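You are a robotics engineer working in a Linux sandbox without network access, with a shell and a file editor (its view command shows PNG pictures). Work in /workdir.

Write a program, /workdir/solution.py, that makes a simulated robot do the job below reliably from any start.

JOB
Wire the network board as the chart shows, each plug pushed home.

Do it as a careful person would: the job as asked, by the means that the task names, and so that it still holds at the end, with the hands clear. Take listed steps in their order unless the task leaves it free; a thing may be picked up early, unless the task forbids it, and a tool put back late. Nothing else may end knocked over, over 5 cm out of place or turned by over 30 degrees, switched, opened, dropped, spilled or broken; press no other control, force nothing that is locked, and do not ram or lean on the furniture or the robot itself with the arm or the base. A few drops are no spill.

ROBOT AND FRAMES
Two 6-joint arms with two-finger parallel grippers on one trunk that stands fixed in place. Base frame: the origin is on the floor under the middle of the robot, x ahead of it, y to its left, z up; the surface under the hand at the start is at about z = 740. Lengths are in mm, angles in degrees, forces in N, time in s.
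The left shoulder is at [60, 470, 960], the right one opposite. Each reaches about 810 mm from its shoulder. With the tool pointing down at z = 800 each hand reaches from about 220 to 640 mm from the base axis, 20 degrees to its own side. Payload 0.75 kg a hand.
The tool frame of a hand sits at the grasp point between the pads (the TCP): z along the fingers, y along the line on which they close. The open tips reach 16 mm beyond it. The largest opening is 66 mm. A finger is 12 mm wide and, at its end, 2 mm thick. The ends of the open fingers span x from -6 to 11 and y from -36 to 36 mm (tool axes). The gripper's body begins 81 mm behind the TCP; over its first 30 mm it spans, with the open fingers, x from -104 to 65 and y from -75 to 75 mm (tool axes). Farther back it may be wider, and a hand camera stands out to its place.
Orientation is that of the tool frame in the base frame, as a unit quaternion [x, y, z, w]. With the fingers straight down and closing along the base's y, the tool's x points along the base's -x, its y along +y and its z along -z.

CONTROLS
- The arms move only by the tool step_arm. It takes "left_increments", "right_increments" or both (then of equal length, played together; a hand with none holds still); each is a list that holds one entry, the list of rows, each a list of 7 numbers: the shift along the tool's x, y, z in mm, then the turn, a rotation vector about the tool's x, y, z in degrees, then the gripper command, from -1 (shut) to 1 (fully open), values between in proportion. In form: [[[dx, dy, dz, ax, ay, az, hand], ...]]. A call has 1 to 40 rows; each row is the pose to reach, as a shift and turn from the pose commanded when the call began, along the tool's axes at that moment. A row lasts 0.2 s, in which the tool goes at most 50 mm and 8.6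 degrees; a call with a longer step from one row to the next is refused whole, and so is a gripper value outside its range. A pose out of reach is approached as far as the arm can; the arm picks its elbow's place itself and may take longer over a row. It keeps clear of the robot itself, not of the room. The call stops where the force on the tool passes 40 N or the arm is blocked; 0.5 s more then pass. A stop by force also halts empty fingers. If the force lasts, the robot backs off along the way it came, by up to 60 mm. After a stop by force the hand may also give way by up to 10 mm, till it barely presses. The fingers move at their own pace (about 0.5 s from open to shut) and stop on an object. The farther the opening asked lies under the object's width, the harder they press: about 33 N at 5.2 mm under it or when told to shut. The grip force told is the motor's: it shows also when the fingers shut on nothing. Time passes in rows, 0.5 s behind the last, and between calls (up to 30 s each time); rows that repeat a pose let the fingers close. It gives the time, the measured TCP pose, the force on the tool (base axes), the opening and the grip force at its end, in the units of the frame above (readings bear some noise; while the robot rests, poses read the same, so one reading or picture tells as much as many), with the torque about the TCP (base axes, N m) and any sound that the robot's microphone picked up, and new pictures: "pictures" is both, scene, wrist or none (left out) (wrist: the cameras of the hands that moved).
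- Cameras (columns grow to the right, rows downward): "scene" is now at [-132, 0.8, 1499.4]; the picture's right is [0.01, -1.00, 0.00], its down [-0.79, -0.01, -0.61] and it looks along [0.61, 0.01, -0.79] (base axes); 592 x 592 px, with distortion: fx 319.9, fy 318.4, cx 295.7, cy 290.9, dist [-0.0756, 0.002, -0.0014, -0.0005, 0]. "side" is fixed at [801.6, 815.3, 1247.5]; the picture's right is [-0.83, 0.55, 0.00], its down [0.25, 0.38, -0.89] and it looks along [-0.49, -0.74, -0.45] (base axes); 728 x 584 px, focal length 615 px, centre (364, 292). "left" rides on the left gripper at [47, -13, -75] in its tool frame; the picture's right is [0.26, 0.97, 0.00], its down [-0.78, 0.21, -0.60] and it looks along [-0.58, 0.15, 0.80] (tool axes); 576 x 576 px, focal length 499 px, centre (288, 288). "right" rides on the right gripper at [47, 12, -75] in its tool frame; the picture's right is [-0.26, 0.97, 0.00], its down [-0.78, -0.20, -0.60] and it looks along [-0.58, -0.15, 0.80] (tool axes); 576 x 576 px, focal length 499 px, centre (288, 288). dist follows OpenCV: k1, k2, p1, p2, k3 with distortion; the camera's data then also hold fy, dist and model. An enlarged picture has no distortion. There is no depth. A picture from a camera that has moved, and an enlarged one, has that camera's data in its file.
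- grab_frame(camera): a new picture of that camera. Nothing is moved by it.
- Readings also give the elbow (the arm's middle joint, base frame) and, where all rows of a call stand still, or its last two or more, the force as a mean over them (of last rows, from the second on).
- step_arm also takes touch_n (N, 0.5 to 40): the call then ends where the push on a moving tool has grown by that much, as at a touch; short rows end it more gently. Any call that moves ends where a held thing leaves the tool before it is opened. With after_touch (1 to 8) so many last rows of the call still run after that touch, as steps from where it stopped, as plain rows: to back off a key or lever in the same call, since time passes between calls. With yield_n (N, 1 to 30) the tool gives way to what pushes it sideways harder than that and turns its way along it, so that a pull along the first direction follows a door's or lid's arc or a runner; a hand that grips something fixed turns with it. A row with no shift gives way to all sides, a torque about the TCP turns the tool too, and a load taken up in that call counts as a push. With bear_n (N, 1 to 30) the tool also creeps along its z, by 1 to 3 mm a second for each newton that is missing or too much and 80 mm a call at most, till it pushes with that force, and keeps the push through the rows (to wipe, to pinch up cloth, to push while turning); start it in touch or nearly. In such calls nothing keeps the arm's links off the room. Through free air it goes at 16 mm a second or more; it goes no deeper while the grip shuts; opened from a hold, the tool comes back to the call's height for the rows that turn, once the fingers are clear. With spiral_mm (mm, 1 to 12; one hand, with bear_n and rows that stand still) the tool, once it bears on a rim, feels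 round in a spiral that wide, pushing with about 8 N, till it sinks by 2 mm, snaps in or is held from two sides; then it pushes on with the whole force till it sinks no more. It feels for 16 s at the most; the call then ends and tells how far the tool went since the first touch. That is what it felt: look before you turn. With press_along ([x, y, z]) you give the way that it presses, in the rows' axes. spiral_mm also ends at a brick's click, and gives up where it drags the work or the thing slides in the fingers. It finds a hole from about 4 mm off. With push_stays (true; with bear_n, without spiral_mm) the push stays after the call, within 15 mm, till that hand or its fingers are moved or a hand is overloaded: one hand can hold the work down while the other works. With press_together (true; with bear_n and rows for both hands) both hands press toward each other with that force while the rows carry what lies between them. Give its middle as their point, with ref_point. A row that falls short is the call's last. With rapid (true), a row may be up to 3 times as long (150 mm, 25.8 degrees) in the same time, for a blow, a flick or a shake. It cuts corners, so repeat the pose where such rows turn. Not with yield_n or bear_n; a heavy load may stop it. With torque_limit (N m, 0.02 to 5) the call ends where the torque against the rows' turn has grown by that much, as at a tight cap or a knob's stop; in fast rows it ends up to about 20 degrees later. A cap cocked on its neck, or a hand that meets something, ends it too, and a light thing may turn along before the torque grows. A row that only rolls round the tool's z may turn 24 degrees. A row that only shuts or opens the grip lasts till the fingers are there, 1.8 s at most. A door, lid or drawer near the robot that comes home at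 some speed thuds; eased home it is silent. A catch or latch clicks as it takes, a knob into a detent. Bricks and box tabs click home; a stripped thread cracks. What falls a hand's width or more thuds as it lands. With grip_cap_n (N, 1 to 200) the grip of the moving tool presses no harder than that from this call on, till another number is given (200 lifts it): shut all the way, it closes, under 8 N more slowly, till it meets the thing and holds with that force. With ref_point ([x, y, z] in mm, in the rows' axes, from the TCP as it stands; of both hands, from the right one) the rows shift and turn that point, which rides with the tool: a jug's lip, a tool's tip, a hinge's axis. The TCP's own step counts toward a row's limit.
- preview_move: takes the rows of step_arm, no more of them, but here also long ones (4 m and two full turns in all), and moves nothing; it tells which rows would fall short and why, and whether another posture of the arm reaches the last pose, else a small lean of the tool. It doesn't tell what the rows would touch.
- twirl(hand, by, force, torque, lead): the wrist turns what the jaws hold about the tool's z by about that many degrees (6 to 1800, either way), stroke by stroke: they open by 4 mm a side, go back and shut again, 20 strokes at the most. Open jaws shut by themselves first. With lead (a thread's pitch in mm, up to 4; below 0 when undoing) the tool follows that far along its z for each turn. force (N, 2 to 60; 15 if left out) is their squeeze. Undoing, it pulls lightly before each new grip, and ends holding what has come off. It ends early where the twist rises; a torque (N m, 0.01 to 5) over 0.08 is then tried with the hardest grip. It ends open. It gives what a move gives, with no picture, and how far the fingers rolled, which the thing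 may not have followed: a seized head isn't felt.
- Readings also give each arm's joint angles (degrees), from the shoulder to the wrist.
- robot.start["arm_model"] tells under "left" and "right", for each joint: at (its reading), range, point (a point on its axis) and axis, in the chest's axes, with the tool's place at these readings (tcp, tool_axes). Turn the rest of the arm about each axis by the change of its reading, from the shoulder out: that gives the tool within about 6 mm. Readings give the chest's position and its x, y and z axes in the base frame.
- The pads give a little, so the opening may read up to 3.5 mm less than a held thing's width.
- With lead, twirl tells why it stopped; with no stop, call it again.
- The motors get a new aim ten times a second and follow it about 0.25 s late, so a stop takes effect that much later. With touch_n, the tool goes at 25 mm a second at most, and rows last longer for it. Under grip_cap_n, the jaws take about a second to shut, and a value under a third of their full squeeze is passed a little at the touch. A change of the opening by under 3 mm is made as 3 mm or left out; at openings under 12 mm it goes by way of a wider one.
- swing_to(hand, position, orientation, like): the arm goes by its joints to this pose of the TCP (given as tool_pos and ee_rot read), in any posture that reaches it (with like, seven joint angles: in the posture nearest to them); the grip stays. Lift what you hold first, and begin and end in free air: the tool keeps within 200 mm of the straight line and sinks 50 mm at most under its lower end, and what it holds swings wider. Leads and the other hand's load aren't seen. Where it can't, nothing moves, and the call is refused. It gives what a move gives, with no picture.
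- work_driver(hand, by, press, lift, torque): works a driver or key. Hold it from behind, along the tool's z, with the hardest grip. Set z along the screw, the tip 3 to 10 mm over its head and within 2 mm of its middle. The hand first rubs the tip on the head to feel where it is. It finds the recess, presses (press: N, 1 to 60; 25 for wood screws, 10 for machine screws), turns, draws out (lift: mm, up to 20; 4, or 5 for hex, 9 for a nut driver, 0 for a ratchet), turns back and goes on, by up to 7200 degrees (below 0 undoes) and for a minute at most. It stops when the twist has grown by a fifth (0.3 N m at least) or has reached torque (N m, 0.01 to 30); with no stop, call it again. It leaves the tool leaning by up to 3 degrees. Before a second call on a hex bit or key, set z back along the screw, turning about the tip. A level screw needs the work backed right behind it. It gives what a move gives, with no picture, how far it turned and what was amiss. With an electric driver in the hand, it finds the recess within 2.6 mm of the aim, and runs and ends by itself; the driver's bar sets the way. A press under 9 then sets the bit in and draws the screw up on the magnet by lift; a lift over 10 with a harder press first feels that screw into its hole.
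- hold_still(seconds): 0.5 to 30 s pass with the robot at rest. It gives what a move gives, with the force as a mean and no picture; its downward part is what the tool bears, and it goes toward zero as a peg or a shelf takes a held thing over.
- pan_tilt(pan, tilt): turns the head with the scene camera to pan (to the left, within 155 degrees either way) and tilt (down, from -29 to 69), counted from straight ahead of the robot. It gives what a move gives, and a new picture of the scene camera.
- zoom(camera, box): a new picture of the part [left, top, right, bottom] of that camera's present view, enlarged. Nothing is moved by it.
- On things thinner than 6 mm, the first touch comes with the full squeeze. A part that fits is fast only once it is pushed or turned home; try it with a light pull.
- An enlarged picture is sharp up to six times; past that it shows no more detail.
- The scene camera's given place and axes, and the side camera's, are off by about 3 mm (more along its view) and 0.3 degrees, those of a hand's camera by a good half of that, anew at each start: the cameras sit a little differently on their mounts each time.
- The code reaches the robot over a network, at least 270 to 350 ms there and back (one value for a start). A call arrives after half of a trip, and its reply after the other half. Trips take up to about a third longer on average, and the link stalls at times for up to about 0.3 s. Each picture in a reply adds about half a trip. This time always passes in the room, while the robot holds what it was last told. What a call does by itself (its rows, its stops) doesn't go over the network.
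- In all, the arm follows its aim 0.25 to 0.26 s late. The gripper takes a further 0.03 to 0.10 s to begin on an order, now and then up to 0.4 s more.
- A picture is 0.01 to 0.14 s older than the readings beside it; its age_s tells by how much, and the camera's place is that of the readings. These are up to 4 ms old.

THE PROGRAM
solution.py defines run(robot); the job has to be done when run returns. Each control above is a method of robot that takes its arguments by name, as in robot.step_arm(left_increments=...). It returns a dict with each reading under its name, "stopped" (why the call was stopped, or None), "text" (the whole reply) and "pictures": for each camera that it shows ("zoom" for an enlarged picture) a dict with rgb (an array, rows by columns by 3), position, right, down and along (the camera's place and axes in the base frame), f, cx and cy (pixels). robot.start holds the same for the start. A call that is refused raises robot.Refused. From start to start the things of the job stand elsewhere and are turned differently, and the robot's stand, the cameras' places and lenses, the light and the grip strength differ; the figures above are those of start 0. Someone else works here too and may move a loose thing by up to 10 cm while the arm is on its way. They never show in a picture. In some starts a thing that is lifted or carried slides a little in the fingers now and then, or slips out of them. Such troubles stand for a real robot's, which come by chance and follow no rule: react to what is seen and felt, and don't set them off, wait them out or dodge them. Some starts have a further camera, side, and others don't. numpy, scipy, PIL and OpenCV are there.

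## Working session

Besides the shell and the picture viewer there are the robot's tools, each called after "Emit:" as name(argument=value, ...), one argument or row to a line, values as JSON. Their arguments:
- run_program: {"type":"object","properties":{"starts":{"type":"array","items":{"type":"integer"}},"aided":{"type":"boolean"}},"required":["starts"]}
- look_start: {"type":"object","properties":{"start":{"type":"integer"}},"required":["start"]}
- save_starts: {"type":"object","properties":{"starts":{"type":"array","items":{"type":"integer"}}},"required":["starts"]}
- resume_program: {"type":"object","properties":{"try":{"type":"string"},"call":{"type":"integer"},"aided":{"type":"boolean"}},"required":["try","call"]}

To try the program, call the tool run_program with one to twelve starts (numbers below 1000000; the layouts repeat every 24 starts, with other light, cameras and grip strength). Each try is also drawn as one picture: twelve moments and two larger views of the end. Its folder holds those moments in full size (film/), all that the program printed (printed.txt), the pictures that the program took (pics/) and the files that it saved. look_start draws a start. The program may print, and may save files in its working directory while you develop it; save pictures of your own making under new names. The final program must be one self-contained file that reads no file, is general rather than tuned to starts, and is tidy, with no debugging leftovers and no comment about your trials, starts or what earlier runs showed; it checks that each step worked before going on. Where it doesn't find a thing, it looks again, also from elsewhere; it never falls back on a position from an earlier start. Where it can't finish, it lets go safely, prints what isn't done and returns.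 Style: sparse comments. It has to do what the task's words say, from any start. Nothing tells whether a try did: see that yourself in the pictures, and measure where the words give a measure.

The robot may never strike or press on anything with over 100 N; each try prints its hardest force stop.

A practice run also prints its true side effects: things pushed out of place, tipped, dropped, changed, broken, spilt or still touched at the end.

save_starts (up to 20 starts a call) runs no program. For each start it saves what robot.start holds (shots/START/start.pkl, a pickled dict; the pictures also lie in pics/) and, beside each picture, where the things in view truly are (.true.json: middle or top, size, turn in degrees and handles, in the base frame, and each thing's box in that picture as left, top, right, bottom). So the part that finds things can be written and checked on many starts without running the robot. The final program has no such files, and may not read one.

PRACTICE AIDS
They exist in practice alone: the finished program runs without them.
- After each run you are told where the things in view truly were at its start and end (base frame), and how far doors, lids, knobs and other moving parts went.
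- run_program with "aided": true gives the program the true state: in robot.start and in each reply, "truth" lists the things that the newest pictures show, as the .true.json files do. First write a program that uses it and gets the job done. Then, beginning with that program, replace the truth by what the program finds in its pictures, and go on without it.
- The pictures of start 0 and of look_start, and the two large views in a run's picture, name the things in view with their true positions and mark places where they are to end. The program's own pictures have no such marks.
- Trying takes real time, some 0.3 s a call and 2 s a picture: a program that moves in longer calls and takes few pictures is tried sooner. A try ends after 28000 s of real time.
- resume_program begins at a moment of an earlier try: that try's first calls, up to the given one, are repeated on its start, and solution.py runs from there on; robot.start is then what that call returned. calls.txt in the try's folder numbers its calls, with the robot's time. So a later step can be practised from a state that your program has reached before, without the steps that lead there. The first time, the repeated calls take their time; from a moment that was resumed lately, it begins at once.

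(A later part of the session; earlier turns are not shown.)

```bash
cd /workdir; cat src/c_arm.py
```

```text
# ---------------------------------------------------------------- the arms

JOINTS = [0, 1, 3, 4, 5, 6]
WRIST = shift(z=-200)
PLAY = np.array([0.28, 0.5, 0.3, 0.1, 0.1, 0.08])  # degrees by which friction makes each joint trail
GIVE = np.array([0.78, 0.25, 0.215, 1.1, 0.5, 1.0])  # degrees per newton metre
STRAIGHT = 12  # a wrist bent by fewer degrees may leave this zone turned either way
OFFSET_SPREAD = np.array([1.2, 0.8, 0.9, 3.5, 1.8, 2.5])


class Setback(Exception):
    """A step did not work; it may be tried again."""


class Snag(Setback):
    """A lead that is being carried has caught on something."""


class Missing(Setback):
    """A closer look shows no plug where one was expected."""


def aim(yaw, pitch):
    """The hand pointing down, then leaning forward by pitch toward the heading yaw."""
    return turn(z=yaw) @ turn(y=180 - pitch)


class Arm:
    """One arm. Poses are where the hand truly is: the readings corrected by the rig's joint offsets."""

    def __init__(self, rig, side):
        self.rig, self.side = rig, side
        self.outward = 1 if side == "left" else -1
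        self.slot = slice(0, 6) if side == "left" else slice(6, 12)
        model = rig.now["arm_model"][side]
        self.chest = rigid(np.array(rig.now["chest axes"]).T, rig.now["chest position"])
        self.zero, self.limits, self.points, self.axes = (
            np.array(model[key], float)[JOINTS] for key in ("at", "range", "point", "axis"))
        self.tip = rigid(Rotation.from_matrix(np.array(model["tool_axes"]).T).as_matrix(), model["tcp"])
        self.shoulder = carry(self.chest, self.points[0])
        self.command, self.lead, self.grip = self.reading, np.zeros(6), 1.0
        self.load = self.taken_at = self.left_at = None
        self.mount = inverse(self.reading) @ View(rig.now["pictures"][side]).pose

    def read(self, name):
        return np.array(self.rig.now[f"{self.side}_{name}"], float)

    @property
    def reading(self):
        return rigid(Rotation.from_quat(self.read("ee_rot")).as_matrix(), self.read("tool_pos"))

    @property
    def holding(self):
        return self.grip == -1 and 0.1 < self.read("opening") < 21

    @property
    def other(self):
        return self.rig.right if self.side == "left" else self.rig.left

    @property
    def offsets(self):
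        return self.rig.state[self.slot]

    @property
    def joints(self):
        return self.solve(self.reading, self.read("joint angles")[JOINTS]) + self.offsets

    @property
    def pose(self):
        return self.chain(self.joints)[0]

    def chain(self, joints):
        """The tool's pose, and each joint's axis and a point on it."""
        pose, axes, points = self.chest, [], []
        for axis, point, angle in zip(self.axes, self.points, joints - self.zero):
            axes.append(pose[:3, :3] @ axis)
            points.append(carry(pose, point))
            spin = cv2.Rodrigues(axis * np.radians(angle))[0]
            pose = pose @ rigid(spin, point - spin @ point)
        return pose @ self.tip, np.array(axes), np.array(points)

    def radial(self, pose):
        """The level line from the shoulder to the wrist."""
        return ((pose @ WRIST)[:3, 3] - self.shoulder) * (1, 1, 0)

    def spare(self, pose):
        """About how much farther the arm could reach."""
        return 590 - norm((pose @ WRIST)[..., :3, 3] - self.shoulder)

    def solve(self, pose, joints):
        """The joint angles nearest to the given ones that reach the pose, as far as it can be reached."""
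        joints = np.array(joints, float)
        for _ in range(25):
            now, axes, points = self.chain(joints)
            wrist = (now @ WRIST)[:3, 3]
            miss = np.r_[(pose @ WRIST)[:3, 3] - wrist, 5 * untwist(pose @ inverse(now))[3:]]
            if norm(miss) < 0.05:
                break
            slope = np.vstack([np.radians(np.cross(axes, wrist - points)).T, 5 * axes.T])
            step = np.linalg.solve(slope.T @ slope + 0.01 * np.eye(6), slope.T @ miss).reshape(2, 3)
            joints += (step / np.maximum(1, norm(step) / 40)[:, None]).ravel()
            joints[2] = np.clip(joints[2], 20, 175)
        return joints

    def posture(self, pose):
        """The joint angles for a pose, with the wrist turned the easier way; None if out of reach."""
        joints = self.solve(pose, (30, 10, 110, 0, 50, 30))
        ways = [wrap(joints), wrap(joints * (1, 1, 1, 1, -1, 1) + (0, 0, 0, 180, 0, 180))]
        ways = [way for way in ways if (way > self.limits[:, 0] + 6).all() and (way < self.limits[:, 1] - 6).all()]
        if not ways or joints[1] < -30 or norm(untwist(inverse(pose) @ self.chain(joints)[0])) > 1:
            return None
        return min(ways, key=lambda way: abs(way[3]) + 0.3 * abs(way[5]))

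    def path(self, start, goal, pace):
        """Joint angles, row by row, that ease the tool along a line, bent outward where the arm would fold up."""
        ends = [self.chain(joints)[0] for joints in (start, goal)]
        here, there = (pose[:3, 3] for pose in ends)
        least = min(330, *(norm(self.radial(pose)) for pose in ends))
        count = int(np.ceil(1.6 * max(norm(there - here) / pace, norm(goal - start) / 8, 0.1)))
        rows = []
        for share in (1 - np.cos(np.linspace(0, np.pi, count + 1)[1:])) / 2:
            joints = start + share * (goal - start)
            for _ in range(4):
                pose, axes, points = self.chain(joints)
                slope = np.radians(np.cross(axes, pose[:3, 3] - points))[:3]
                miss = here + share * (there - here) - pose[:3, 3]
                radial = self.radial(shift(*miss) @ pose)
                miss += unit(radial) * max(0, least - norm(radial))
                joints[:3] += np.linalg.solve(slope @ slope.T + 0.3 * np.eye(3), slope @ miss)
            rows.append(joints)
        return rows

    def send(self, commands, look=False, rest=0, **options):
        """Plays commanded poses, then rests for so many rows; gives the hand camera's view if asked."""
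        self.rig.play({self: commands + ([self.command] + commands)[-1:] * rest}, look, **options)
        return self.view(self.rig.now["pictures"][self.side]) if look else None

    def swing(self, joints):
        """A short move by the joints; tells whether the robot found a way."""
        pose = self.chain(joints - self.offsets)[0]
        try:
            self.rig.call("swing_to", hand=self.side, position=pose[:3, 3].tolist(),
                          orientation=Rotation.from_matrix(pose[:3, :3]).as_quat().tolist(),
                          like=np.insert(joints - self.offsets, 2, 0).tolist())
        except Setback:
            return False
        self.command = pose
        self.rig.check()
        return True

    def follow(self, path, afresh=False, **options):
        """Moves along joint angles, leading each joint by its play in the way that it is going."""
        last = self.joints
        bias = self.solve(self.command, last - self.offsets) + self.offsets - last - self.lead
        commands = []
        for row, joints in enumerate(path):
            self.lead, last = np.clip(self.lead + 5 * (joints - last), -PLAY, PLAY), joints
            kept = 1 - (row + 1) / len(path) if afresh else 1
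            commands.append(self.chain(joints - self.offsets + self.lead + kept * bias)[0])
        return self.send(commands, **options)

    def haul(self, path, **options):
        """Follows a long path; if a lead may hang on the hand, it goes piece by piece and stops when held back."""
        first, strain = 0, -10
        for row, joints in enumerate(path[:-1] if self.holding or self.left_at is not None else []):
            if norm((self.chain(joints)[0] - self.pose)[:3, 3]) > (26 if strain < -5 else 10):
                self.follow(path[first:row + 1], afresh=True)
                first = row + 1
                force, lag = self.read("force"), norm((self.command - self.reading)[:2, 3])
                strain = max(norm(force) + 1.2 * lag - 24, 3 * (-force[2] - 6.5))
                if strain > 2 * self.rig.snags:
                    log('snag', (self.command - self.reading)[:3, 3], self.read('force'), self.pose[:3, 3])  #D
                    self.rig.snags = min(self.rig.snags + 1, 3)
                    self.follow(path[row::-1][:5], afresh=True)
                    raise Snag("the lead has caught on something")
        return self.follow(path[first:], afresh=True, **options)

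    def glide(self, pose, pace=8.0, **options):
        """A short move that keeps the arm's posture."""
        start = self.joints
        return self.follow(self.path(start, self.solve(pose, start), pace), **options)

    def travel(self, *poses, **options):
        """A long move through free air, by way of these poses; it swings across the straight wrist."""
        path = [self.joints]
        for pose in poses:
            goal = self.posture(pose)
            if goal is None:
                raise Setback(f"the {self.side} arm cannot reach {pose[:3, 3].round()}")
            path += self.path(path[-1], goal, 14 if self.holding else 40)
        rows, across = [], []
        for last, joints in zip(path, path[1:]):
            (across if abs(last[4]) < STRAIGHT else rows).append(joints)
            if across and (abs(joints[4]) >= STRAIGHT or joints is path[-1]):
                self.haul(rows)
                rows, across = [] if self.swing(joints) else across, []
        return self.haul(rows, **options)

    def draw(self, pose, **options):
        """A short move that stops if a lead holds the hand back."""
        start = self.joints
        return self.haul(self.path(start, self.solve(pose, start), 14), **options)

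    def rise(self, height):
        self.draw(shift(z=height) @ self.pose)

        if self.holding:
            self.left_at = self.pose
        self.load = None
        self.grip = float(np.clip(opening / 33 - 1, -1, 1))

    def jaws(self, opening, rest=3, **options):
        self.set_grip(opening)
        return self.send([], rest=rest, **options)

    def view(self, picture):
        view, pose = View(picture), self.pose
        view.pose = pose @ self.mount
        hide_fingers(view, pose, self.read("opening"))
        return view

    def find_mount(self):
        """Finds from the fingers' outline where the camera sits on the hand."""
        view = View(self.rig.now["pictures"][self.side])
        view.pose, edges = np.eye(4), finger_edges(self.read("opening"))
        field, in_camera = gradients(view, 2), inverse(self.mount)
        rough = search(view, field, edges, in_camera, [0], range(-6, 7, 2), 40)
        start = np.r_[carry(in_camera, FINGER[1]) - carry(rough, FINGER[1]), 0, 0, 0]
        fit = Fit([view], lambda *_: edges, lambda x: inverse(twist(x)) @ in_camera,
                  [1.6] * 3 + [0.17] * 3, start, (12, 8, 6, 4, 3, 2))
        if fit.support() > 0.7:
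            self.mount = inverse(fit.pose)
        return fit.support() > 0.7


class Rig:
    """The robot, with a Kalman filter over both arms' joint offsets and the board's place and heading."""

    def __init__(self, robot):
        self.robot, self.now, self.filled = robot, robot.start, []
        self.snaps = self.pops = self.snags = 0
        self.state = np.zeros(15)
        self.cover = np.diag(np.r_[OFFSET_SPREAD, OFFSET_SPREAD, 6, 6, 0.5] ** 2)
        self.arms = self.left, self.right = Arm(self, "left"), Arm(self, "right")

    def call(self, control, **arguments):
        try:
            reply = getattr(self.robot, control)(**arguments)
        except self.robot.Refused as refusal:
            raise Setback(f"{control} was refused: {refusal}") from refusal
        if "left_tool_pos" in reply:
            self.now = reply
        heard = " ".join(line for line in reply["text"].splitlines() if line.startswith("heard"))
        self.snaps += "snap" in heard
        self.pops += "pop" in heard
        return reply

    def play(self, commands, look=False, **options):
        """Plays the commanded poses of one arm or both, split into as many rows and calls as the robot asks."""
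        rows = [[arm.command for arm in commands]]
        for poses in zip(*commands.values()):
            moves = [(last, untwist(inverse(last) @ pose)) for last, pose in zip(rows[-1], poses)]
            count = 1 + int(max(max(norm(step[:3]) / 45, norm(step[3:]) / 8) for _, step in moves))
            rows += [[last @ twist(step * (k + 1) / count) for last, step in moves] for k in range(count)]
        for first in range(1, len(rows), 40):
            batch = dict(zip(commands, zip(*rows[first:first + 40])))
            for arm, poses in batch.items():
                options[f"{arm.side}_increments"] = [[[*untwist(inverse(arm.command) @ pose).tolist(), arm.grip]
                                                      for pose in poses]]
            self.call("step_arm", pictures="wrist" if look and first + 40 >= len(rows) else "none", **options)
            for arm, poses in batch.items():
                arm.command = poses[-1]
            self.check()

    def check(self):
        """After a stop, both arms are commanded to where they stand."""
        if self.now["stopped"] or "out of reach" in self.now["text"]:
            for arm in self.arms:
                arm.command = arm.reading
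            raise Setback(self.now["stopped"] or "a pose was out of reach")

    @property
    def board(self):
        return board_pose(self.state[12:])

    @property
    def edges(self):
        """The board's edges, less the sockets that plugs cover."""
        return BOARD.only(~np.isin(BOARD.part, self.filled))

    def sight_board(self, arm, view, reach=0):
        """Fits the board in a hand's picture, searching within reach (pixels), and learns from a sound fit."""
        readings, edges = arm.joints - arm.offsets, self.edges

        def in_camera(change):
            state = self.state + change[:15]
            hand = arm.chain(readings + state[arm.slot])[0] @ twist(change[15:])
            return inverse(hand @ arm.mount) @ board_pose(state[12:])

        expected = in_camera(np.zeros(21))
        slope = np.stack([untwist(in_camera(0.01 * e) @ inverse(expected)) / 0.01 for e in np.eye(21)], 1)
        drift = np.r_[np.zeros(12), 0.2, 0.2, 0.03, 0.3, 0.3, 0.3, 0.2, 0.2, 0.2]
        drift[arm.slot] = 0.06 * OFFSET_SPREAD
        cover = np.pad(self.cover, (0, 6)) + np.diag(drift ** 2)
        root = np.linalg.cholesky(slope @ cover @ slope.T)
        starts = [expected]
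        if reach:
            field, doubt = gradients(view, 2), np.linspace(-reach, reach, 11)
            rough = search(view, field, edges, expected, 0.1 * doubt, 0.18 * doubt[1::2], reach)
            starts.append(search(view, field, edges, rough, (-1, 0, 1), (-4, 0, 4), 14))
        fit = max((Fit([view], lambda *_: edges, lambda x: view.pose @ twist(root @ x) @ expected, np.ones(6),
                       np.linalg.solve(root, untwist(rough @ inverse(expected))), (10, 8, 6, 4, 3, 2), noise=1.5)
                   for rough in starts), key=Fit.support)
        if fit.support() > 0.45:
            gain = np.linalg.solve(root, slope @ cover).T
            self.state = self.state + (gain @ fit.x)[:15]
            self.cover = (cover - gain @ (np.eye(6) - np.linalg.inv(fit.certainty + np.eye(6))) @ gain.T)[:15, :15]
            fit.pose = arm.pose @ arm.mount @ inverse(view.pose) @ fit.pose
        return fit
```

```bash
cd /workdir; cat src/e_skills.py
```

```text
# ---------------------------------------------------------------- handling plugs

WIGGLE = np.r_[np.sin(np.arange(1, 17) * np.pi / 4), 0, 0]


def park(arm):
    rest = shift(320, 450 * arm.outward, 1000) @ aim(0, 0)
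    try:
        lift(arm, TABLE_Z + 125)
        if norm(untwist(inverse(rest) @ arm.pose)) > 30:
            arm.travel(rest)
    except Snag:
        shed(arm)
        raise
    arm.left_at = None


def shed(arm):
    """Goes back to where the hand let go and tilts it, so that a lead that has caught on its camera slides off."""
    camera = np.r_[(arm.left_at @ arm.mount)[:2, 3], TABLE_Z + 130]
    for pitch, yaw in product((80, 60), (0, 30, -30, 60, -60)):
        tool = shift(*camera) @ aim(heading(camera - arm.shoulder) + yaw, pitch) @ shift(*-arm.mount[:3, 3])
        if can_reach(arm, tool) and clearance(tool, PICK_OPENING, arm.rig) > 25:
            log('shed', pitch, yaw, ypr(tool))  #D
            return arm.travel(tool)


def feel_way(arm, tool, force=5):
    """Goes to the pose, or till something resists the hand; tells whether it did."""
    try:
        arm.glide(tool, pace=3, touch_n=force)
    except Setback:
        return True
    return False


def settle(arm, tool, within, tries=3):
    for _ in range(tries):
        arm.glide(tool, pace=5)
        if norm(arm.pose[:3, 3] - tool[:3, 3]) < within or arm.read("force")[2] > 6:
            break


def locate(views, shape, guess, reach, spread, rolls=(0,), yaws=(0,), tilts=(0,)):
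    """Fits a plug to hand pictures, starting within reach (pixels) of the guess in the last of them."""
    view, middle = views[-1], shift(-shape.body / 2)
    field, fits = gradients(view, 2), []
    for roll, tilt in product(rolls, tilts):
        def place(x):
            return guess @ middle @ twist(x) @ turn(y=tilt) @ turn(x=roll) @ inverse(middle)

        starts = []
        for yaw in yaws:
            in_camera = inverse(view.pose) @ place([0, 0, 0, 0, 0, yaw])
            score, moved = slide(view, field, shape.edges(view, in_camera), in_camera, reach)
            move = np.r_[moved / view.focal * (in_camera @ middle)[2, 3], 0] @ view.pose[:3, :3].T @ guess[:3, :3]
            starts.append((score, [*move, 0, 0, yaw]))
        fits.append(Fit(views, shape.edges, place, spread, max(starts)[1], (8, 6, 4, 3, 3), noise=2.5))
    best = max(fits, key=Fit.merit)
    note('locate', cams=[v.pose for v in views], plug=best.pose, guess=guess, net=shape is NETWORK)  #D
    log('  locate', [round(f.support(), 2) for f in fits], [round(best.support(k), 2) for k in range(3)], len(best.hit), ypr(inverse(guess) @ best.pose))  #D
    return best


class Load:
    """A plug in an arm's fingers; `held` is its pose in the tool frame."""

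    def __init__(self, arm, shape, pose):
        self.arm, self.shape, self.held = arm, shape, inverse(arm.pose) @ pose
        arm.load = self

    @property
    def pose(self):
        return self.arm.pose @ self.held

    @property
    def pitch(self):
        return np.degrees(np.arctan2(self.held[2, 0], -self.held[0, 0]))

    @property
    def upright(self):
        """Whether the fingers hold it across the side that lies level in the socket."""
        return self.shape is POWER or 12.9 < self.arm.read("opening") < 14.8

    @property
    def rolls(self):
        """The turns about its own axis that agree with the fingers' opening."""
        if self.shape is POWER or self.arm.read("opening") < 14.8:
            return [90 if self.upright else 0]
        sides = self.shape.width, self.shape.height
        off_corner = np.degrees(np.arccos(min(1, (self.arm.read("opening") + PAD_GIVE) / norm(sides))))
        return [0, 90] + [way * (heading(sides) + off) for way in (1, -1) for off in (off_corner, -off_corner)]

    def tool(self, pose):
        return pose @ inverse(self.held)

    def offset(self, socket):
        return (inverse(socket) @ self.pose)[:3, 3]

    def feel(self):
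        widest = self.shape.width if self.shape is POWER else norm((self.shape.width, self.shape.height))
        if not self.shape.width - 1.4 < self.arm.read("opening") + PAD_GIVE < widest + 1:
            raise Setback("the fingers do not hold the plug's body")

    def square(self):
        """Closing fingers centre the plug between them and turn it parallel to their pads."""
        middle = shift(-self.shape.body / 2)
        x, _, z = (self.held @ middle)[:3, 3]
        self.held = shift(x, 0, z) @ inverse(aim(0, self.pitch)) @ inverse(middle)

    def check(self, view):
        """Measures how the plug sits, allowing for a slip, and masks it in the view; tells whether it shows."""
        self.feel()
        loose = 0.3 if len(self.rolls) == 1 else 8
        fit = locate([view], self.shape, self.pose, 6, [1, 0.3, 1, loose, 1, 0.3], self.rolls)
        slipped = locate([view], self.shape, self.pose, 30, [4, 0.3, 4, loose, 10, 0.3], self.rolls,
                         tilts=[0] if fit.support() > 0.5 else (-20, 0, 20))
        if slipped.support() > fit.support() + 0.1:
            fit = slipped
        if fit.support() > 0.35:
            self.held = inverse(self.arm.pose) @ unroll(fit.pose, self.pose)[0]
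        for _, outline in self.shape.hulls(view, inverse(view.pose) @ fit.pose):
            view.hide(outline)
        return fit.support() > 0.35


def unroll(pose, like):
    """A plug's pose turned about its axis to lie like another, and the roll that this takes away."""
    roll = heading((inverse(like) @ pose)[1:3, 1])
    return pose @ turn(x=-roll), roll


def spot(view, shape, guess, rolls):
    """Finds a plug near the guess; a twisted cable may hold it tilted."""
    fit = locate([view], shape, guess, 60, [10, 10, 4, 10, 4, 12], rolls, (-12, 0, 12))
    if fit.support() < 0.7:
        fits = [locate([view], shape, guess @ turn(z=yaw), 80, [12, 12, 5, 10, 8, 12], rolls, (-9, 0, 9), (-12, 0, 15, 30))
                for yaw in (-27, 0, 27)]
        wide = max(fits, key=Fit.merit)
        log('wide', fit.support(), wide.support(), ypr(fit.pose), ypr(wide.pose))  #D
        if wide.support() > fit.support() + 0.12:
            return wide
    return fit


def grasp(arm, shape, pose, pitch, lean, opening=PICK_OPENING, behind=0, depth=None):
    """Finds the plug with the hand's camera and shuts the fingers on its body, or so far behind; gives its pose."""
    def over(back, up, ease=0):
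        up += 0 if depth else abs(lean) / 12
        return level(pose, shape) @ turn(x=lean) @ shift(-back, 0, up) @ hold(shape, pitch - ease, depth=depth)

    rolls = range(0, 180, 30) if shape is NETWORK else [0]
    arm.set_grip(PICK_OPENING + 8)
    approach = [over(20, up) for up in (100, 70) if can_reach(arm, over(20, up))]
    views = [arm.travel(*approach[:1], over(20, 40), look=True, rest=1)]
    fit = spot(views[0], shape, pose, rolls)
    if fit.support() < 0.4:
        raise Missing("the plug is not where it was seen")
    pose, _ = unroll(fit.pose, level(fit.pose, shape))
    if clearance(over(behind, 2), opening, arm.rig) < 0 and not depth:
        raise Setback("there is no room for the hand at the plug")
    arm.set_grip(PICK_OPENING)
    views.append(arm.glide(over(2, 15), look=True, rest=1))
    fit = locate(views, shape, pose, 12, [3, 3, 4, 10, 6, 4], rolls, tilts=(-8, 0, 8))
    backward = locate(views, shape, fit.pose @ shift(-shape.body) @ turn(z=180), 6, [3, 3, 4, 10, 5, 4])
    if fit.support() < max(0.42, backward.support() - 0.07):
        raise Missing("the plug does not lie as it was seen")
    pose, tilt = fit.pose, -np.degrees(np.arcsin(fit.pose[2, 0]))
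    if abs(tilt) > 6 and not behind and can_reach(arm, over(0, 0, tilt)):
        if clearance(over(0, 0, tilt), opening, arm.rig) > 2:
            pitch -= tilt
            arm.glide(over(0, 15))
    if opening < PICK_OPENING:
        arm.set_grip(opening)
        settle(arm, over(behind, 12), 0.7)
    settle(arm, over(behind, -2 * (behind > 0)), 1.0)
    arm.jaws(0, rest=4)
    arm.taken_at = None if depth else arm.pose
    log('shut', arm.read('opening'), ypr(inverse(over(behind, 0)) @ arm.pose), ypr(pose))  #D
    return pose


def take_hold(arm, shape, pose):
    load = Load(arm, shape, pose)
    load.square()
    load.feel()
    return load


def pick(arm, shape, *grip):
    load = take_hold(arm, shape, grasp(arm, shape, *grip))
    load.check(arm.draw(load.tool(load.pose @ shift(z=50)), look=True, rest=1))
    return load


def lift(arm, height):
    if arm.pose[2, 3] < height - 10:
        arm.rise(height - arm.pose[2, 3])


def foremost(rig):
    """How far ahead the hands can turn a lead about without meeting the board."""
    return np.clip(rig.board[0, 3] - 75, 345, 430)


def hoist(arm, spots):
    """Takes what the hand holds to the first of these spots that is within reach, as far as the lead comes freely."""
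    lift(arm, TABLE_Z + 90)
    tools = [rigid(arm.pose[:3, :3], spot) for spot in spots]
    with suppress(Snag):
        arm.travel(*[tool for tool in tools if can_reach(arm, tool)][:1])


def put_down(arm, tool):
    """Carries what the hand holds to this pose and lets go of it."""
    lift(arm, TABLE_Z + 90)
    arm.travel(shift(z=75) @ tool, shift(z=14) @ tool)
    settle(arm, shift(z=2) @ tool, 2.0, 2)
    arm.jaws(PICK_OPENING)
    arm.rise(60)


def take_cable(arm, colour, pose, grip):
    """Finds the cable with the hand's camera, near this pose on the table, and lifts it."""
    arm.set_grip(56)
    layer = Chart([arm.travel(shift(z=100) @ pose @ grip, shift(z=40) @ pose @ grip, look=True, rest=1)]).layers[colour]
    found, aside = max((on_map(layer, carry(pose @ shift(y=aside) @ turn(z=yaw), patch(range(-12, 13, 2), (-2, 0, 2)))).mean()
                        - abs(aside) / 100, aside) for aside in range(-24, 25) for yaw in (-24, -12, 0, 12, 24))
    log('cable seen', found, aside)  #D
    if found < 0.15:
        raise Setback("the cable is not where it was seen")
    tool = pose @ shift(y=aside) @ grip
    arm.set_grip(PICK_OPENING)
    arm.glide(shift(z=15) @ tool)
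    feel_way(arm, shift(z=-12) @ tool)
    arm.jaws(0, rest=4)
    arm.taken_at = arm.pose
    lift_cable(arm)


def lift_cable(arm):
    arm.draw(arm.pose @ shift(z=-45))
    log('cable', arm.read('opening'))  #D
    if not arm.holding:
        raise Setback("the fingers missed the cable")


def regrip(load, pitch, way, ahead):
    """The other hand takes a network plug by its nose, turns it upright and hands it back."""
    arm, helper, shape = load.arm, load.arm.other, load.shape
    meeting = shift(ahead, 40 * arm.outward, 880) @ turn(z=-110 * arm.outward)
    by_nose = shift(18) @ aim(180, 90) @ shift(-3)
    lift(arm, TABLE_Z + 100)
    load.check(arm.travel(load.tool(meeting), look=True, rest=1))
    pose, loose = load.pose, 1 if len(load.rolls) == 1 else 10
    helper.set_grip(PICK_OPENING + 8)
    views = [helper.travel(pose @ shift(90, 0, 30) @ by_nose, pose @ shift(35) @ by_nose, look=True, rest=1)]
    pose, _ = unroll(locate(views, shape, pose, 50, [5, 5, 5, loose, 2, 1.5], load.rolls).pose, pose)
    helper.set_grip(PICK_OPENING)
    views.append(helper.glide(pose @ shift(12) @ by_nose, look=True, rest=1))
    fit = locate(views, shape, pose, 12, [3, 3, 3, loose, 1, 1], load.rolls)
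    if fit.support() < 0.35:
        raise Setback("the other hand does not see the plug")
    pose, rolled = unroll(fit.pose, pose)
    roll = 90 * (way if abs(rolled) < 15 else np.sign(rolled)) - rolled
    by_nose = turn(x=(rolled + 45) % 90 - 45) @ by_nose
    log('rolled', rolled, roll, load.rolls)  #D
    if loose > 1:
        helper.glide(pose @ shift(14) @ by_nose)
    settle(helper, pose @ by_nose, 1.0)
    between = pose @ inverse(load.pose)
    helper.jaws(0, rest=4)
    log('nose', helper.read('opening'), ypr(inverse(pose @ by_nose) @ helper.pose), arm.joints, helper.joints)  #D
    if np.abs(helper.read("opening") + PAD_GIVE - 2 * shape.solids[NOSE][:, 1:].max(0)).min() > 0.9:
        raise Setback("the other hand missed the plug's nose")
    in_helper = inverse(helper.pose) @ between @ load.pose
    arm.jaws(PICK_OPENING + 8)
    steps = np.linspace(0, 1, 13)[1:]
    path = [helper.joints]
    for share in (1 - np.cos(np.pi * steps)) / 2:
        path.append(helper.solve(pose @ turn(x=roll * share) @ inverse(in_helper), path[-1]))
    helper.follow(path[1:])
    pose = inverse(between) @ helper.pose @ in_helper @ turn(x=-roll)
    by_body = shift(-1.5) @ hold(shape, pitch, depth=10)
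    for _ in range(2):
        arm.set_grip(PICK_OPENING + 8)
        views = [arm.glide(pose @ shift(-4, 0, 16) @ by_body, look=True, rest=1)]
        pose = locate(views, shape, pose, 30, [3, 3, 3, 2 + loose / 2, 3, 3], [90]).pose @ turn(x=-90)
        views.append(arm.glide(pose @ by_body, look=True, rest=1))
        pose = locate(views, shape, pose, 8, [2, 2, 2, 2, 2, 2], [90]).pose @ turn(x=-90)
        settle(arm, pose @ by_body, 1.2, 2)
        arm.jaws(0, rest=4)
        log('regrip', arm.read('opening'), ypr(inverse(pose @ by_body) @ arm.pose), helper.joints)  #D
        if arm.read("opening") > 10:
            break
    helper.jaws(PICK_OPENING)
    load = take_hold(arm, shape, pose)
    helper.glide(shift(y=70 * helper.outward) @ helper.pose, pace=20, afresh=True)
    park(helper)
    return load


class Press:
    """Presses by commanding each soft joint beyond where it stands, as far as its share of the force asks."""

    def __init__(self, arm, point):
        self.arm, self.joints = arm, arm.joints
        _, axes, points = arm.chain(self.joints)
        self.levers = np.cross(axes, point - points) / 1000

    def command(self, force, joints=None):
        joints = self.joints if joints is None else joints
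        return self.arm.chain(joints - self.arm.offsets + np.clip(GIVE * (self.levers @ force), -7, 7))[0]


def brace(arm, socket, pusher):
    """Sets the shut fingertips on a box, ready to hold the board against the pushing hand."""
    tool = brace_pose(arm, socket, pusher)
    if tool is None:
        raise Setback("there is no place to hold the board")
    arm.set_grip(0)
    arm.travel(shift(z=70) @ tool, shift(z=10) @ tool)
    if not feel_way(arm, shift(z=-25) @ tool):
        raise Setback("the box to lean on is not felt")
    log('brace', (arm.pose - tool)[:3, 3], carry(inverse(arm.rig.board), tool[:3, 3]), arm.joints)  #D
    return Press(arm, (arm.pose @ FINGERTIP)[:3, 3])


def line_up(load, socket):
    """Brings the plug's nose into the socket's mouth; gives the socket's pose as this hand sees it.
    The hand only ever advances, since each reversal of a joint costs accuracy."""
    arm, rig = load.arm, load.arm.rig
    target = push_pose(arm, rig.board, socket)
    for again in (False, True, True):
        if again:
            arm.glide(load.tool(load.pose @ shift(-14)), pace=4)
        shown = 0
        for gap, rise, reach in ((30, 20, 24), (11, 0, 24), (5, 0, 0)):
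            view = arm.glide(load.tool(target @ shift(-load.shape.nose - gap, 0, rise)), afresh=gap > 20, look=True, rest=1)
            if not load.check(view) and gap < 20:
                raise Setback("the plug is not seen in the fingers")
            if clearance(load.tool(target), load.shape.height, rig, plugs=False) < 0:
                raise Setback("the plug has slipped too far in the fingers")
            before = inverse(target) @ load.pose  #D
            fit = rig.sight_board(arm, view, reach)
            target = push_pose(arm, fit.pose if max(fit.support(), fit.support(socket)) > 0.35 else rig.board, socket)
            log('board', fit.support(), fit.support(socket), (fit.part == socket).sum(), ypr(before), ypr(inverse(target) @ load.pose))  #D
            note('ins', cam=arm.pose @ arm.mount, plug=load.pose @ turn(x=90), board=fit.pose, net=load.shape is NETWORK)  #D
            shown += gap < 20 and fit.support(socket) > 0.4
        if not shown:
            raise Setback("the socket is not seen")
        for _ in range(4):
            arm.glide(load.tool(target @ shift(load.offset(target)[0] + 3)))
            log('creep', load.offset(target), arm.read('force'))  #D
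        if norm(load.offset(target)[1:]) < 2.3:
            break
    return target


def push_home(load, target, holder):
    """Pushes harder and harder, against the other hand's pull, and wiggles the plug till it snaps in.
    Tells whether the plug has entered the socket."""
    arm, rig, axis, snaps = load.arm, load.arm.rig, target[:3, 0], load.arm.rig.snaps
    pusher, trim, entered = Press(arm, target[:3, 3]), np.zeros(3), False

    def press(rows):
        nose, commands = target @ shift(load.offset(target)[0] + 5), {arm: [], holder.arm: []}
        for push, sway in rows:
            tool = load.tool(nose @ turn(*np.multiply((4, 0, 2), sway * (push > 10))) @ shift(-5))
            force = axis * push + (trim + (0, 0, 3.5 * sway)) * min(1, push / 10)
            commands[arm].append(pusher.command(force, arm.solve(tool, pusher.joints)))
            commands[holder.arm].append(holder.command((0, 0, -26) - axis * 0.5 * push))
        rig.play(commands)

    try:
        holder.arm.send([holder.command((0, 0, -force)) for force in (6, 12, 18, 24)])
        for push in (4, 8, 12, 14, 16, 18, 20, 22, 24, 26, 28, 31, 34, 37):
            press([(push, sway) for sway in WIGGLE[8 * (push < 10):]])
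            (depth, *aside), felt = load.offset(target), arm.read("force")
            log('push', push, ypr(inverse(target) @ load.pose), felt.round(), trim.round(), (holder.arm.pose - holder.arm.chain(holder.joints)[0])[:3, 3].round(1), holder.arm.read('force').round())  #D
            if push <= 18:
                sunk = depth + load.shape.nose
                entered = sunk > 2 and norm(aside) < max(2.4, sunk / 2)
                trim = np.clip(trim + 0.3 * (felt - axis * (felt @ axis)), -3, 3)
            if rig.snaps > snaps or depth > 11 or (push >= 18 and not entered):
                break
        press([(push * share, 0) for share in (1, 1, 0.75, 0.5, 0.25, 0)])
        holder.arm.send([holder.command((0, 0, -force)) for force in (16, 8, 0)])
    except Setback as stop:
        print(f"the push was cut short: {stop}")
    rig.cover[12:, 12:] += np.diag([9, 9, 0.5])
    return entered or rig.snaps > snaps


def insert(load, socket):
    """Pushes the held plug into the socket and lets go of it there."""
    arm, helper, rig = load.arm, load.arm.other, load.arm.rig
    lift(arm, TABLE_Z + 90)
    for reach in (24, 60):
        target = push_pose(arm, rig.board, socket)
        view = arm.travel(load.tool(target @ shift(-70, 0, 45)), look=True, rest=1)
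        load.check(view)
        fit = rig.sight_board(arm, view, reach)
        log('first sight', fit.support())  #D
        holder = brace(helper, socket, load.tool(target))
        target = line_up(load, socket)
        if push_home(load, target, holder) or feel_way(arm, shift(*-35 * target[:3, 0]) @ arm.pose, 9):
            return leave_socket(arm)
        helper.rise(30)
    raise Setback("the plug does not enter the socket")


def push_again(arm, shape, socket, pitch):
    """Takes hold of a plug that sticks in its socket and pushes it on."""
    target = push_pose(arm, arm.rig.board, socket)
    holder = brace(arm.other, socket, target @ hold(shape, pitch))
    load = take_hold(arm, shape, grasp(arm, shape, target @ shift(-4), pitch, unroll(target, arm.rig.board)[1], depth=8))
    push_home(load, rigid(target[:3, :3], load.pose[:3, 3]) @ shift(3), holder)
    leave_socket(arm)


def leave_socket(arm):
    arm.jaws(PICK_OPENING)
    arm.glide(shift(-15, 0, 40) @ arm.pose, afresh=True)
    arm.other.rise(30)
```

```bash
cd /workdir; cat src/g_job.py
```

```text
# ---------------------------------------------------------------- the job

SOCKET_NAMES = ("modem 9 V", "modem LAN", "router WAN", "router 12 V", "router LAN 1", "router LAN 2",
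                "battery 9 V", "battery 12 V", "battery 5 V", "drive LAN", "drive 5 V", "hub LAN")
# The wiring chart: each lead's colour with its left and right socket, and a rank that keeps loose plugs uncovered.
# The black lead nearest to the board makes way for the network leads: one end goes in, the other waits aside.
IN_THE_WAY = ("black", 8, 10)
WIRES = {IN_THE_WAY: 0, ("green", 5, 11): 30, ("yellow", 4, 9): 35, ("blue", 1, 2): 130,
         ("black", 3, 7): 190, ("black", 0, 6): 210}
LINKED_RANK, ASIDE_RANK = 80, 250
MIDDLE, ASIDE = patch(range(260, 480, 12), range(-330, 331, 15)), patch((440, 460), (-495, -510))
HEAD_ANGLES = ((0, 52), (0, 52), (5, 56), (-5, 47))
Step = namedtuple("Step", "cost wire name plug action")


def is_left_hand(plug, lead):
    """Whether this is the left one of a lead's plugs, seen from their cable."""
    apart = lead[-1].middle - lead[0].middle
    ahead = lead[0].pose[:3, 0] + lead[-1].pose[:3, 0] if abs(apart[1]) < 150 else (1, 0, 0)
    return (np.cross(ahead, apart)[2] < 0) == (plug is lead[0])


def is_aside(plug):
    return norm(plug.middle[:2] - ASIDE[0, :2]) < 80


def opening_cost(plug, socket, lead, left, right):
    """How ill it suits to begin a lead with this plug and socket. The right-hand plug goes first, or the lead wraps
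    round itself. A network lead that has to cross the table is made fast in its nearer socket before it does,
    by the plug that could otherwise slide over the table's edge."""
    left_hand = is_left_hand(plug, lead)
    if plug.shape is NETWORK and SOCKET_Y[right] < 0 and min(end.middle[1] for end in lead) > 0:
        return 10 * (left_hand != (plug.colour == "green")) + 40 * (socket == right)
    return 3 * (socket == left) + 7 * (left_hand != (socket == left))


def resting_place(chart, arm, grip, taker, yaw, tether, length=CABLE_LENGTH, spots=MIDDLE):
    """The tool's pose for laying a plug down clear of the leads, heading about yaw, well within the taker's reach."""
    board = arm.rig.board
    poses = np.array([shift(x, y, TABLE_Z + 7) @ turn(z=yaw + more) for x, y, _ in spots for more in (-40, -20, 0, 20, 40)])
    at, ahead = poses[:, :3, 3], poses[:, :3, 0]
    room = ndimage.distance_transform_edt((chart.clutter < 0.5) & (chart.seen > 0.5)).astype(np.float32)
    room = np.min([on_map(room, at - back * ahead) for back in (-5, 12, 30)], 0)
    cost = (6 * ramp(room, 35, 5) + 8 * ramp(taker.spare(poses @ hold(POWER, 30)), 120, -120)
            + np.abs(wrap(heading(ahead.T) - yaw)) / 30 + 2 * ramp(carry(inverse(board), at)[:, 0], -130, -70))
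    near_edge = ramp((at - 100 * ahead)[:, 0], 280, 180) + ramp(at[:, 0], 310, 260)
    if tether is None:
        cost += 3 * near_edge + 3 * ramp((at - 250 * ahead)[:, 0], 260, 140)
    else:
        cost += near_edge + 30 * ramp(norm((poses @ grip)[:, :3, 3] - tether.middle), length - 100, length + 50)
    tools = (poses @ grip)[np.argsort(cost)]
    for tool in tools[arm.spare(tools) > 15][:300]:
        if clearance(tool, PICK_OPENING, arm.rig) > 8 and is_handy(arm, tool):
            log('rest at', ypr(tool @ inverse(grip)))  #D
            return tool
    raise Setback("there is no place to lay the plug down")


def drawing_place(arm, pose, grip, trailing, tether, length):
    """The tool's pose to which a cable, gripped at this pose, is drawn to bring the plug that trails into the open."""
    spots = carry(arm.rig.board @ shift(z=8), patch((-90, -115, -140), range(-400, 401, 20)))
    back = unit((pose[:3, 3] - spots) * (1, 1, 0))
    cost = np.abs((spots + trailing * back)[:, 0] - 330) + 0.1 * np.abs(spots[:, 1] - 150 * arm.outward)
    if tether is not None:
        cost += 5 * np.maximum(0, norm(spots - tether.middle) + 50 - length)
    for index in np.argsort(cost):
        tool = shift(*spots[index]) @ turn(z=heading(back[index])) @ grip
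        if clearance(tool, PICK_OPENING, arm.rig) > 8 and is_handy(arm, tool):
            log('draw to', ypr(tool @ inverse(grip)), trailing, length)  #D
            return tool
    raise Setback("there is no place to draw the cable to")


def is_handy(arm, tool):
    return can_reach(arm, tool, shift(z=75) @ tool) and abs(arm.posture(tool)[4]) > STRAIGHT + 3


class Job:
    def __init__(self, robot):
        self.rig = Rig(robot)
        self.place = self.chart = self.wire = None
        self.leads, self.refuted, self.seated = [], [], {}
        self.entered, self.snapped, self.caught, self.ready = set(), set(), set(), set()
        self.tries = Counter()

    def calibrate(self, arm):
        """Learns the camera's mount and the joints' offsets from three looks at the board."""
        rig, sound = self.rig, []
        arm.set_grip(66)
        for x, y, z, yaw, pitch in ((-100, 200, 110, 0, 25), (-100, 270, 110, -30, 25), (-70, 130, 80, 5, 35)):
            tool = rig.board @ shift(x, y * arm.outward, z) @ aim(yaw * arm.outward, pitch)
            if can_reach(arm, tool):
                arm.travel(tool, look=True, rest=1)
                if sound or arm.find_mount():
                    sound.append(rig.sight_board(arm, arm.view(rig.now["pictures"][arm.side]), 80).support() > 0.45)
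        log('calibrate', arm.side, sound, arm.offsets, rig.state[12:])  #D
        park(arm)
        if sum(sound) < 2:
            raise Setback(f"the {arm.side} hand's camera does not see the board")
        self.ready.add(arm)

    def track_board(self, views):
        self.rig.filled = list(self.entered)
        place, support = find_board(views, self.rig.edges, *([] if self.place is None else [self.place]))
        log('board seen', place, support, self.rig.state[12:])  #D
        if support < 0.4:
            raise Setback("the board is not seen")
        if self.place is None:
            self.rig.state[12:] = self.place = place
        elif (np.abs(place - self.place) > (3, 3, 0.5)).any():
            self.rig.state[12:] += place - self.place
            self.rig.cover[12:, 12:] += np.diag([9, 9, 0.3])
            self.place = place
        return board_pose(place)

    def hand_views(self):
        """Looks with the hands' cameras at the strip of table that the robot hides from its head."""
        views = []
        for arm in self.rig.arms:
            arm.set_grip(66)
            for y in (480, 310, 140):
                tool = shift(290, y * arm.outward, 920) @ aim(-105 * arm.outward, -10)
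                if can_reach(arm, tool):
                    views.append(arm.travel(tool, look=True, rest=1))
            park(arm)
        return views

    def survey(self, attempt=0):
        """Finds the board, checks the seated plugs and pairs up the loose ones; later attempts look from elsewhere."""
        rig = self.rig
        views = scene_views(rig, *HEAD_ANGLES[attempt % len(HEAD_ANGLES)])
        board = self.track_board(views)
        proud = {socket: sticks_out(views, socket_pose(board, socket)) for socket in self.snapped}
        for arm in rig.arms:
            if arm not in self.ready:
                self.calibrate(arm)
        for view in views:
            view.pose = shift(*rig.state[12:14] - self.place[:2]) @ view.pose
        ends = [Plug(colour, socket_pose(rig.board, socket), socket=socket)
                for colour, *sockets in WIRES for socket in sockets if socket in self.entered]
        close = self.hand_views() if attempt else []
        for view in views + close:
            for pose, blocks in ((shift(5), PLATE), (rig.board, BOARD_BLOCKS), (rig.board @ shift(25), BASKET)):
                hide_blocks(view, pose, blocks)
        self.chart = chart = Chart(views, close)
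        self.seated = {plug.socket: plug for plug in ends if chart.shows_cable(plug)}
        log('proud', max(zip(proud.values(), proud), default=0))  #D
        if rig.pops and proud:
            self.snapped.remove(max(proud, key=lambda socket: proud[socket] if socket in self.seated else np.inf))
        rig.filled, rig.pops = list(self.seated), 0
        leads = []
        for colour in chart.layers:
            wires = [self.ends(wire) for wire in WIRES if wire[0] == colour]
            finished, begun = [ends for ends in wires if len(ends) == 2], [ends[0] for ends in wires if len(ends) == 1]
            if len(finished) < len(wires):
                leads += find_leads(chart, colour, len(wires) - len(finished), finished, begun, self.leads, self.refuted)
        self.leads = leads
        debug_survey(self)  #D

    def ends(self, wire):
        return [self.seated[socket] for socket in wire[1:] if socket in self.seated]

    def open_wires(self):
        return [wire for wire in WIRES if not set(wire[1:]) <= self.snapped & set(self.seated)]

    def take(self, plug, arm, pitch, lean):
        crowded = self.chart.crowding(plug.pose @ shift(-13), plug.shape.height / 2 + 5).mean() > 0.12
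        opening = PICK_OPENING if not crowded and abs(lean) < 10 else 15 if plug.shape is POWER else 23
        return pick(arm, plug.shape, self.chart.true_pose(plug), pitch, lean, opening)

    def is_under(self, lead):
        return any(len(self.chart.crossings(lead[0], colour)) for colour, *_ in self.open_wires())

    def wrapping_cost(self, plug, tether):
        """Linked leads come apart if the plug whose cable lies on top is lifted first; the other would add a turn."""
        cost = 0
        for other, *_ in self.leads if plug.shape is NETWORK else ():
            if (other.socket is None) == (tether is None):
                under = plug.length_to(self.chart.crossings(plug, other.colour))
                over = plug.length_to(self.chart.crossings(other, plug.colour))
                cost = max(cost, 15 * (under < over) + 12 * (under < 130))
        return cost

    def free(self, plug, arm):
        """A loose network lead goes forward before it is turned, so that it stays on the table.
        One that lies under a finished lead is drawn out first, or it would wrap round that."""
        (x, y, _), lead = plug.middle, next(lead for lead in self.leads if plug in lead)
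        if plug.shape is POWER or lead[0].socket is not None:
            return
        spots = [(max(x, foremost(self.rig)), y, TABLE_Z + 115)]
        covered = any(self.chart.meets(plug, wire[0]) for wire in WIRES if len(self.ends(wire)) == 2)
        safe = len(lead) == 2 and not self.is_under(lead) and min(carry(end.pose, (150, 0, 0))[0] for end in lead) > 270
        if covered and safe and arm is self.rig.left:
            spots[:0] = [(ahead, min(y + 140, 500), TABLE_Z + up) for up in (280, 240, 200) for ahead in (420, 470)]
        log('free', covered, safe, spots[:1])  #D
        hoist(arm, spots)

    def plug_in(self, plug, socket, mate, arm, pitches, pitch, lean):
        load = self.take(plug, arm, pitch, lean)
        self.free(plug, arm)
        way, ahead = (np.sign(socket - mate), 345) if mate in self.seated else (1, foremost(self.rig))
        for _ in range(2):
            if plug.shape is NETWORK and not (load.upright and min(pitches) - 4 < load.pitch < max(pitches) + 4):
                load = regrip(load, pitches[0], way, ahead)
        if not load.upright:
            raise Setback("the plug could not be turned upright")
        self.push(socket, partial(insert, load, socket))
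        plug.pose = socket_pose(self.rig.board, socket)

    def push(self, socket, action):
        """Runs an action that leaves a plug in the socket, and notes whether it was heard to snap home."""
        snaps = self.rig.snaps
        self.snapped.discard(socket)
        try:
            action()
            self.entered.add(socket)
        except Missing:
            self.entered.discard(socket)
            raise
        finally:
            if self.rig.snaps > snaps:
                self.snapped.add(socket)
                self.entered.add(socket)
                self.rig.snags = 0

    def tow(self, plug, arm, pitch, lean, behind, taker, tether, spots):
        """Moves a plug, held by its body or just behind it, to where the arm that is to push it in can take it."""
        yaw = np.clip(plug.yaw, -70, 70) if taker is arm or plug.shape is NETWORK else 75 * taker.outward
        grip = shift(-behind) @ hold(plug.shape, pitch)
        tool = resting_place(self.chart, arm, shift(z=plug.shape.height / 2 - 7) @ grip, taker,
                             yaw if spots is MIDDLE else -25, tether, spots=spots)
        if behind:
            grasp(arm, plug.shape, self.chart.true_pose(plug), pitch, lean, 13, behind)
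            lift_cable(arm)
        else:
            self.take(plug, arm, pitch, lean)
        self.free(plug, arm)
        put_down(arm, tool)
        plug.pose = tool @ inverse(grip)

    def drag(self, colour, course, taker, tether):
        """Draws a plug that cannot be gripped into the open by its cable; the course begins at that plug."""
        for index in range(2, len(course) - 15):
            yaw = heading(course[index - 1] - course[index + 1])
            pose = shift(*course[index], TABLE_Z + 7) @ turn(z=yaw)
            shown = on_map(self.chart.layers[colour], course[index - 1:index + 2]).min()
            if shown < 0.5 or self.chart.crowding(pose, 9).mean() > 0.05:
                continue
            trailing, length = 25 + index * Trace.STEP, (len(course) - index) * Trace.STEP
            for arm, flip, pitch in product((taker, taker.other), (0, 180), (10, 30)):
                grip = aim(flip, pitch) @ inverse(FINGERTIP)
                tool = pose @ shift(z=-7) @ grip
                descent = [shift(z=up) @ tool for up in range(0, 101, 25)]
                if all(clearance(at, PICK_OPENING, self.rig) > 8 and can_reach(arm, at)
                       and abs(arm.posture(at)[4]) > STRAIGHT for at in descent):
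                    if trailing > 90:
                        goal = drawing_place(arm, pose, grip, trailing, tether, length)
                    else:
                        yaw -= np.clip(yaw - np.clip(yaw, -70, 70), -90, 90)
                        goal = resting_place(self.chart, arm, shift(-trailing, 0, -4) @ grip, taker, yaw, tether, length)
                    take_cable(arm, colour, pose @ shift(z=-7), grip)
                    if tether and trailing > 90:
                        hoist(arm, [tether.middle + (back, 0, np.clip(length - 80, 60, 170)) for back in (-70, -120)])
                    return put_down(arm, goal)
        raise Setback("the cable offers no free place to grip")

    def let_go(self):
        """Empties both hands, laying down a plug that is held, and takes them out of the way."""
        for arm in sorted(self.rig.arms, key=lambda arm: arm.load is not None):
            load, arm.load = arm.load, None
            if arm.holding and arm.pose[2, 3] > TABLE_Z + 30 and (load or arm.taken_at is not None):
                if load:
                    arm.glide(load.tool(load.pose @ shift(-20)), afresh=True)
                    grip = hold(load.shape, np.clip(load.pitch, -30, 45))
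                    tool = resting_place(self.chart, arm, grip, arm, 70, next(iter(self.ends(self.wire)), None))
                else:
                    tool, arm.taken_at = shift(z=3) @ arm.taken_at, None
                put_down(arm, tool)
            if arm.grip == -1:
                arm.jaws(PICK_OPENING)
            if hands_apart(arm.pose, arm.other.pose) < 60:
                arm.glide(arm.pose @ shift(z=-60), pace=15, afresh=True)
            arm.taken_at = None
            park(arm)

    def crowding_cost(self, plug):
        return 20 * self.chart.crowding(plug.pose @ shift(-13), plug.shape.height / 2 + 6).mean()

    def tows(self, plug, detour, *goal):
        """The ways (cost, name, action) to lay this plug down elsewhere."""
        by_body = "tow", 0, detour + self.crowding_cost(plug)
        beside_boot = np.sort(self.chart.crowding(plug.pose @ shift(-plug.shape.tail), 7))
        by_boot = "pull", plug.shape.tail - 10, 6 + beside_boot @ (25, 2.5)
        for arm, (name, behind, dear) in product(self.rig.arms, (by_body, by_boot)):
            for cost, *grip in grips(arm, plug.shape, plug.pose @ shift(-behind), TOW_PITCHES)[:1]:
                yield dear + cost / 4, name, partial(self.tow, plug, arm, *grip, behind, *goal)

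    def moves(self, plug, socket, mate, tether):
        """The ways (cost, name, action) to bring this plug nearer to its socket."""
        pushers, moves = find_pushers(self.rig, socket), []
        if not pushers:
            return []
        taker, crowd = next(iter(pushers)), self.crowding_cost(plug)
        for arm, pitches in pushers.items():
            for cost, *grip in grips(arm, plug.shape, plug.pose, pitches if plug.shape is POWER else REGRIP_PITCHES)[:1]:
                moves.append((crowd + cost / 4 + (arm is not taker), f"plug in {arm.side}",
                              partial(self.plug_in, plug, socket, mate, arm, pitches, *grip)))
        detour = 6 if moves else 0
        if plug.shape is NETWORK and tether is None and abs(SOCKET_Y[socket]) > abs(SOCKET_Y[mate]) and moves:
            return []  # the inner end goes first, or the cable would not reach to where the hands meet
        return (moves + list(self.tows(plug, detour, taker, tether, MIDDLE))
                + [(-6 if socket in self.caught else 9, "drag", partial(self.drag, plug.colour, plug.cable, taker, tether))])

    def rank(self, wire, leads):
        """A lead that is begun is finished first; but linked leads are both made fast before either crosses the table."""
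        if not self.ends(wire):
            return -8 if wire == self.wire else WIRES[wire]
        if wire[0] != "black" and any(map(self.is_under, leads)):
            return LINKED_RANK - 5 * (wire == self.wire)
        return ASIDE_RANK if wire == IN_THE_WAY else -8

    def steps(self, wire):
        """All that could be done next for this wire."""
        colour, left, right = wire
        ends = self.ends(wire)
        tether = ends[0] if ends else None
        leads = [lead for lead in self.leads if lead[0].colour == colour and lead[0].socket == (tether and tether.socket)]
        rank = self.rank(wire, leads)
        for end in ends:
            for arm, pitches in find_pushers(self.rig, end.socket).items() if end.socket not in self.snapped else ():
                name, action = (end.socket, f"push {arm.side}"), partial(push_again, arm, end.shape, end.socket, pitches[0])
                if self.tries[name] < 3:
                    yield Step(-14, wire, name, None, partial(self.push, end.socket, action))
        if len(ends) == 2:
            return
        if wire != IN_THE_WAY and not tether and self.ends(IN_THE_WAY):
            leads = [lead for lead in leads if not any(map(is_aside, lead))] or leads
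        elif wire == IN_THE_WAY:
            leads = [lead for lead in leads if any(map(is_aside, lead))] or leads
        wraps = {plug: self.wrapping_cost(plug, tether) for lead in leads for plug in lead if plug is not tether}
        farthest = max((plug.middle[0] for lead in leads if len(lead) == 2 for plug in lead), default=0)
        for lead in leads:
            base = rank + (abs(farthest - max(plug.middle[0] for plug in lead)) / 8 if farthest else 0)
            for plug, socket in product(lead, (left, right)):
                if plug is tether or socket in self.seated:
                    continue
                order = wraps[plug] + (0 if tether else opening_cost(plug, socket, lead, left, right))
                moves = self.moves(plug, socket, left + right - socket, tether)
                if wire == IN_THE_WAY and not tether:
                    if any(map(is_aside, lead)):
                        order = 40 * (socket == left or is_aside(plug))
                    else:
                        moves = [move for move in self.tows(plug, 0, self.rig.right, None, ASIDE) if self.rig.right in move[2].args[:2]]
                for cost, name, action in moves:
                    yield Step(base + order + cost, wire, (socket, name), plug, action)
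            if lead == [tether]:
                socket = left + right - tether.socket
                for taker in list(find_pushers(self.rig, socket))[:1]:
                    action = partial(self.drag, colour, tether.cable[::-1], taker, tether)
                    yield Step(rank + 6, wire, (socket, "drag"), None, action)
        if self.tries[left, "look"] < 3:
            yield Step(rank + (18 + min(wraps.values()) if farthest else 3), wire, (left, "look"), None, None)

    def work(self):
        """Surveys the table and takes the cheapest step, over and over; what has been tried grows dearer."""
        attempt = 0
        for _ in range(70):
            step = None
            try:
                self.let_go()
                self.survey(attempt)
                steps = [step for wire in self.open_wires() for step in self.steps(wire)]
                if not steps:
                    return
                step = min(steps, key=lambda step: step.cost + 3.5 * self.tries[step.name])
                log('=====', *step.name, step.cost, self.tries[step.name], step.plug and ypr(step.plug.pose)[[0, 1, 3]].round(), step.action and [getattr(a, 'side', a) for a in step.action.args if isinstance(a, (int, Arm))])  #D
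                self.wire = step.wire
                self.tries[step.name] += 1
                attempt = 0 if step.action else self.tries[step.name]
                if step.action:
                    self.caught.discard(step.name[0])
                    step.action()
                    self.tries[step.wire[1], "look"] = 0
                if attempt != 1:
                    self.refuted = []
            except Setback as setback:
                print(f"trying again: {setback}")
                if step is None:
                    attempt += 1
                elif isinstance(setback, Snag):
                    self.caught.add(step.name[0])
                    self.rig.left.load = self.rig.right.load = None
                elif isinstance(setback, Missing) and step.plug:
                    self.refuted.append(step.plug)
                log('SETBACK', setback)  #D
                self.tries['all'] += 1  #D
                if self.tries['all'] > 9 or REC.t > 3300: return  #D


def run(robot):
    job = Job(robot)
    job.work()
    try:
        job.let_go()
    except Setback as setback:
        print(f"the hands could not be cleared: {setback}")
    for colour, left, right in job.open_wires():
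        print(f"not done: the {colour} lead from {SOCKET_NAMES[left]} to {SOCKET_NAMES[right]}")
    print(f"{len(job.snapped & set(job.seated))} of {len(SOCKET_NAMES)} plugs are home")
```

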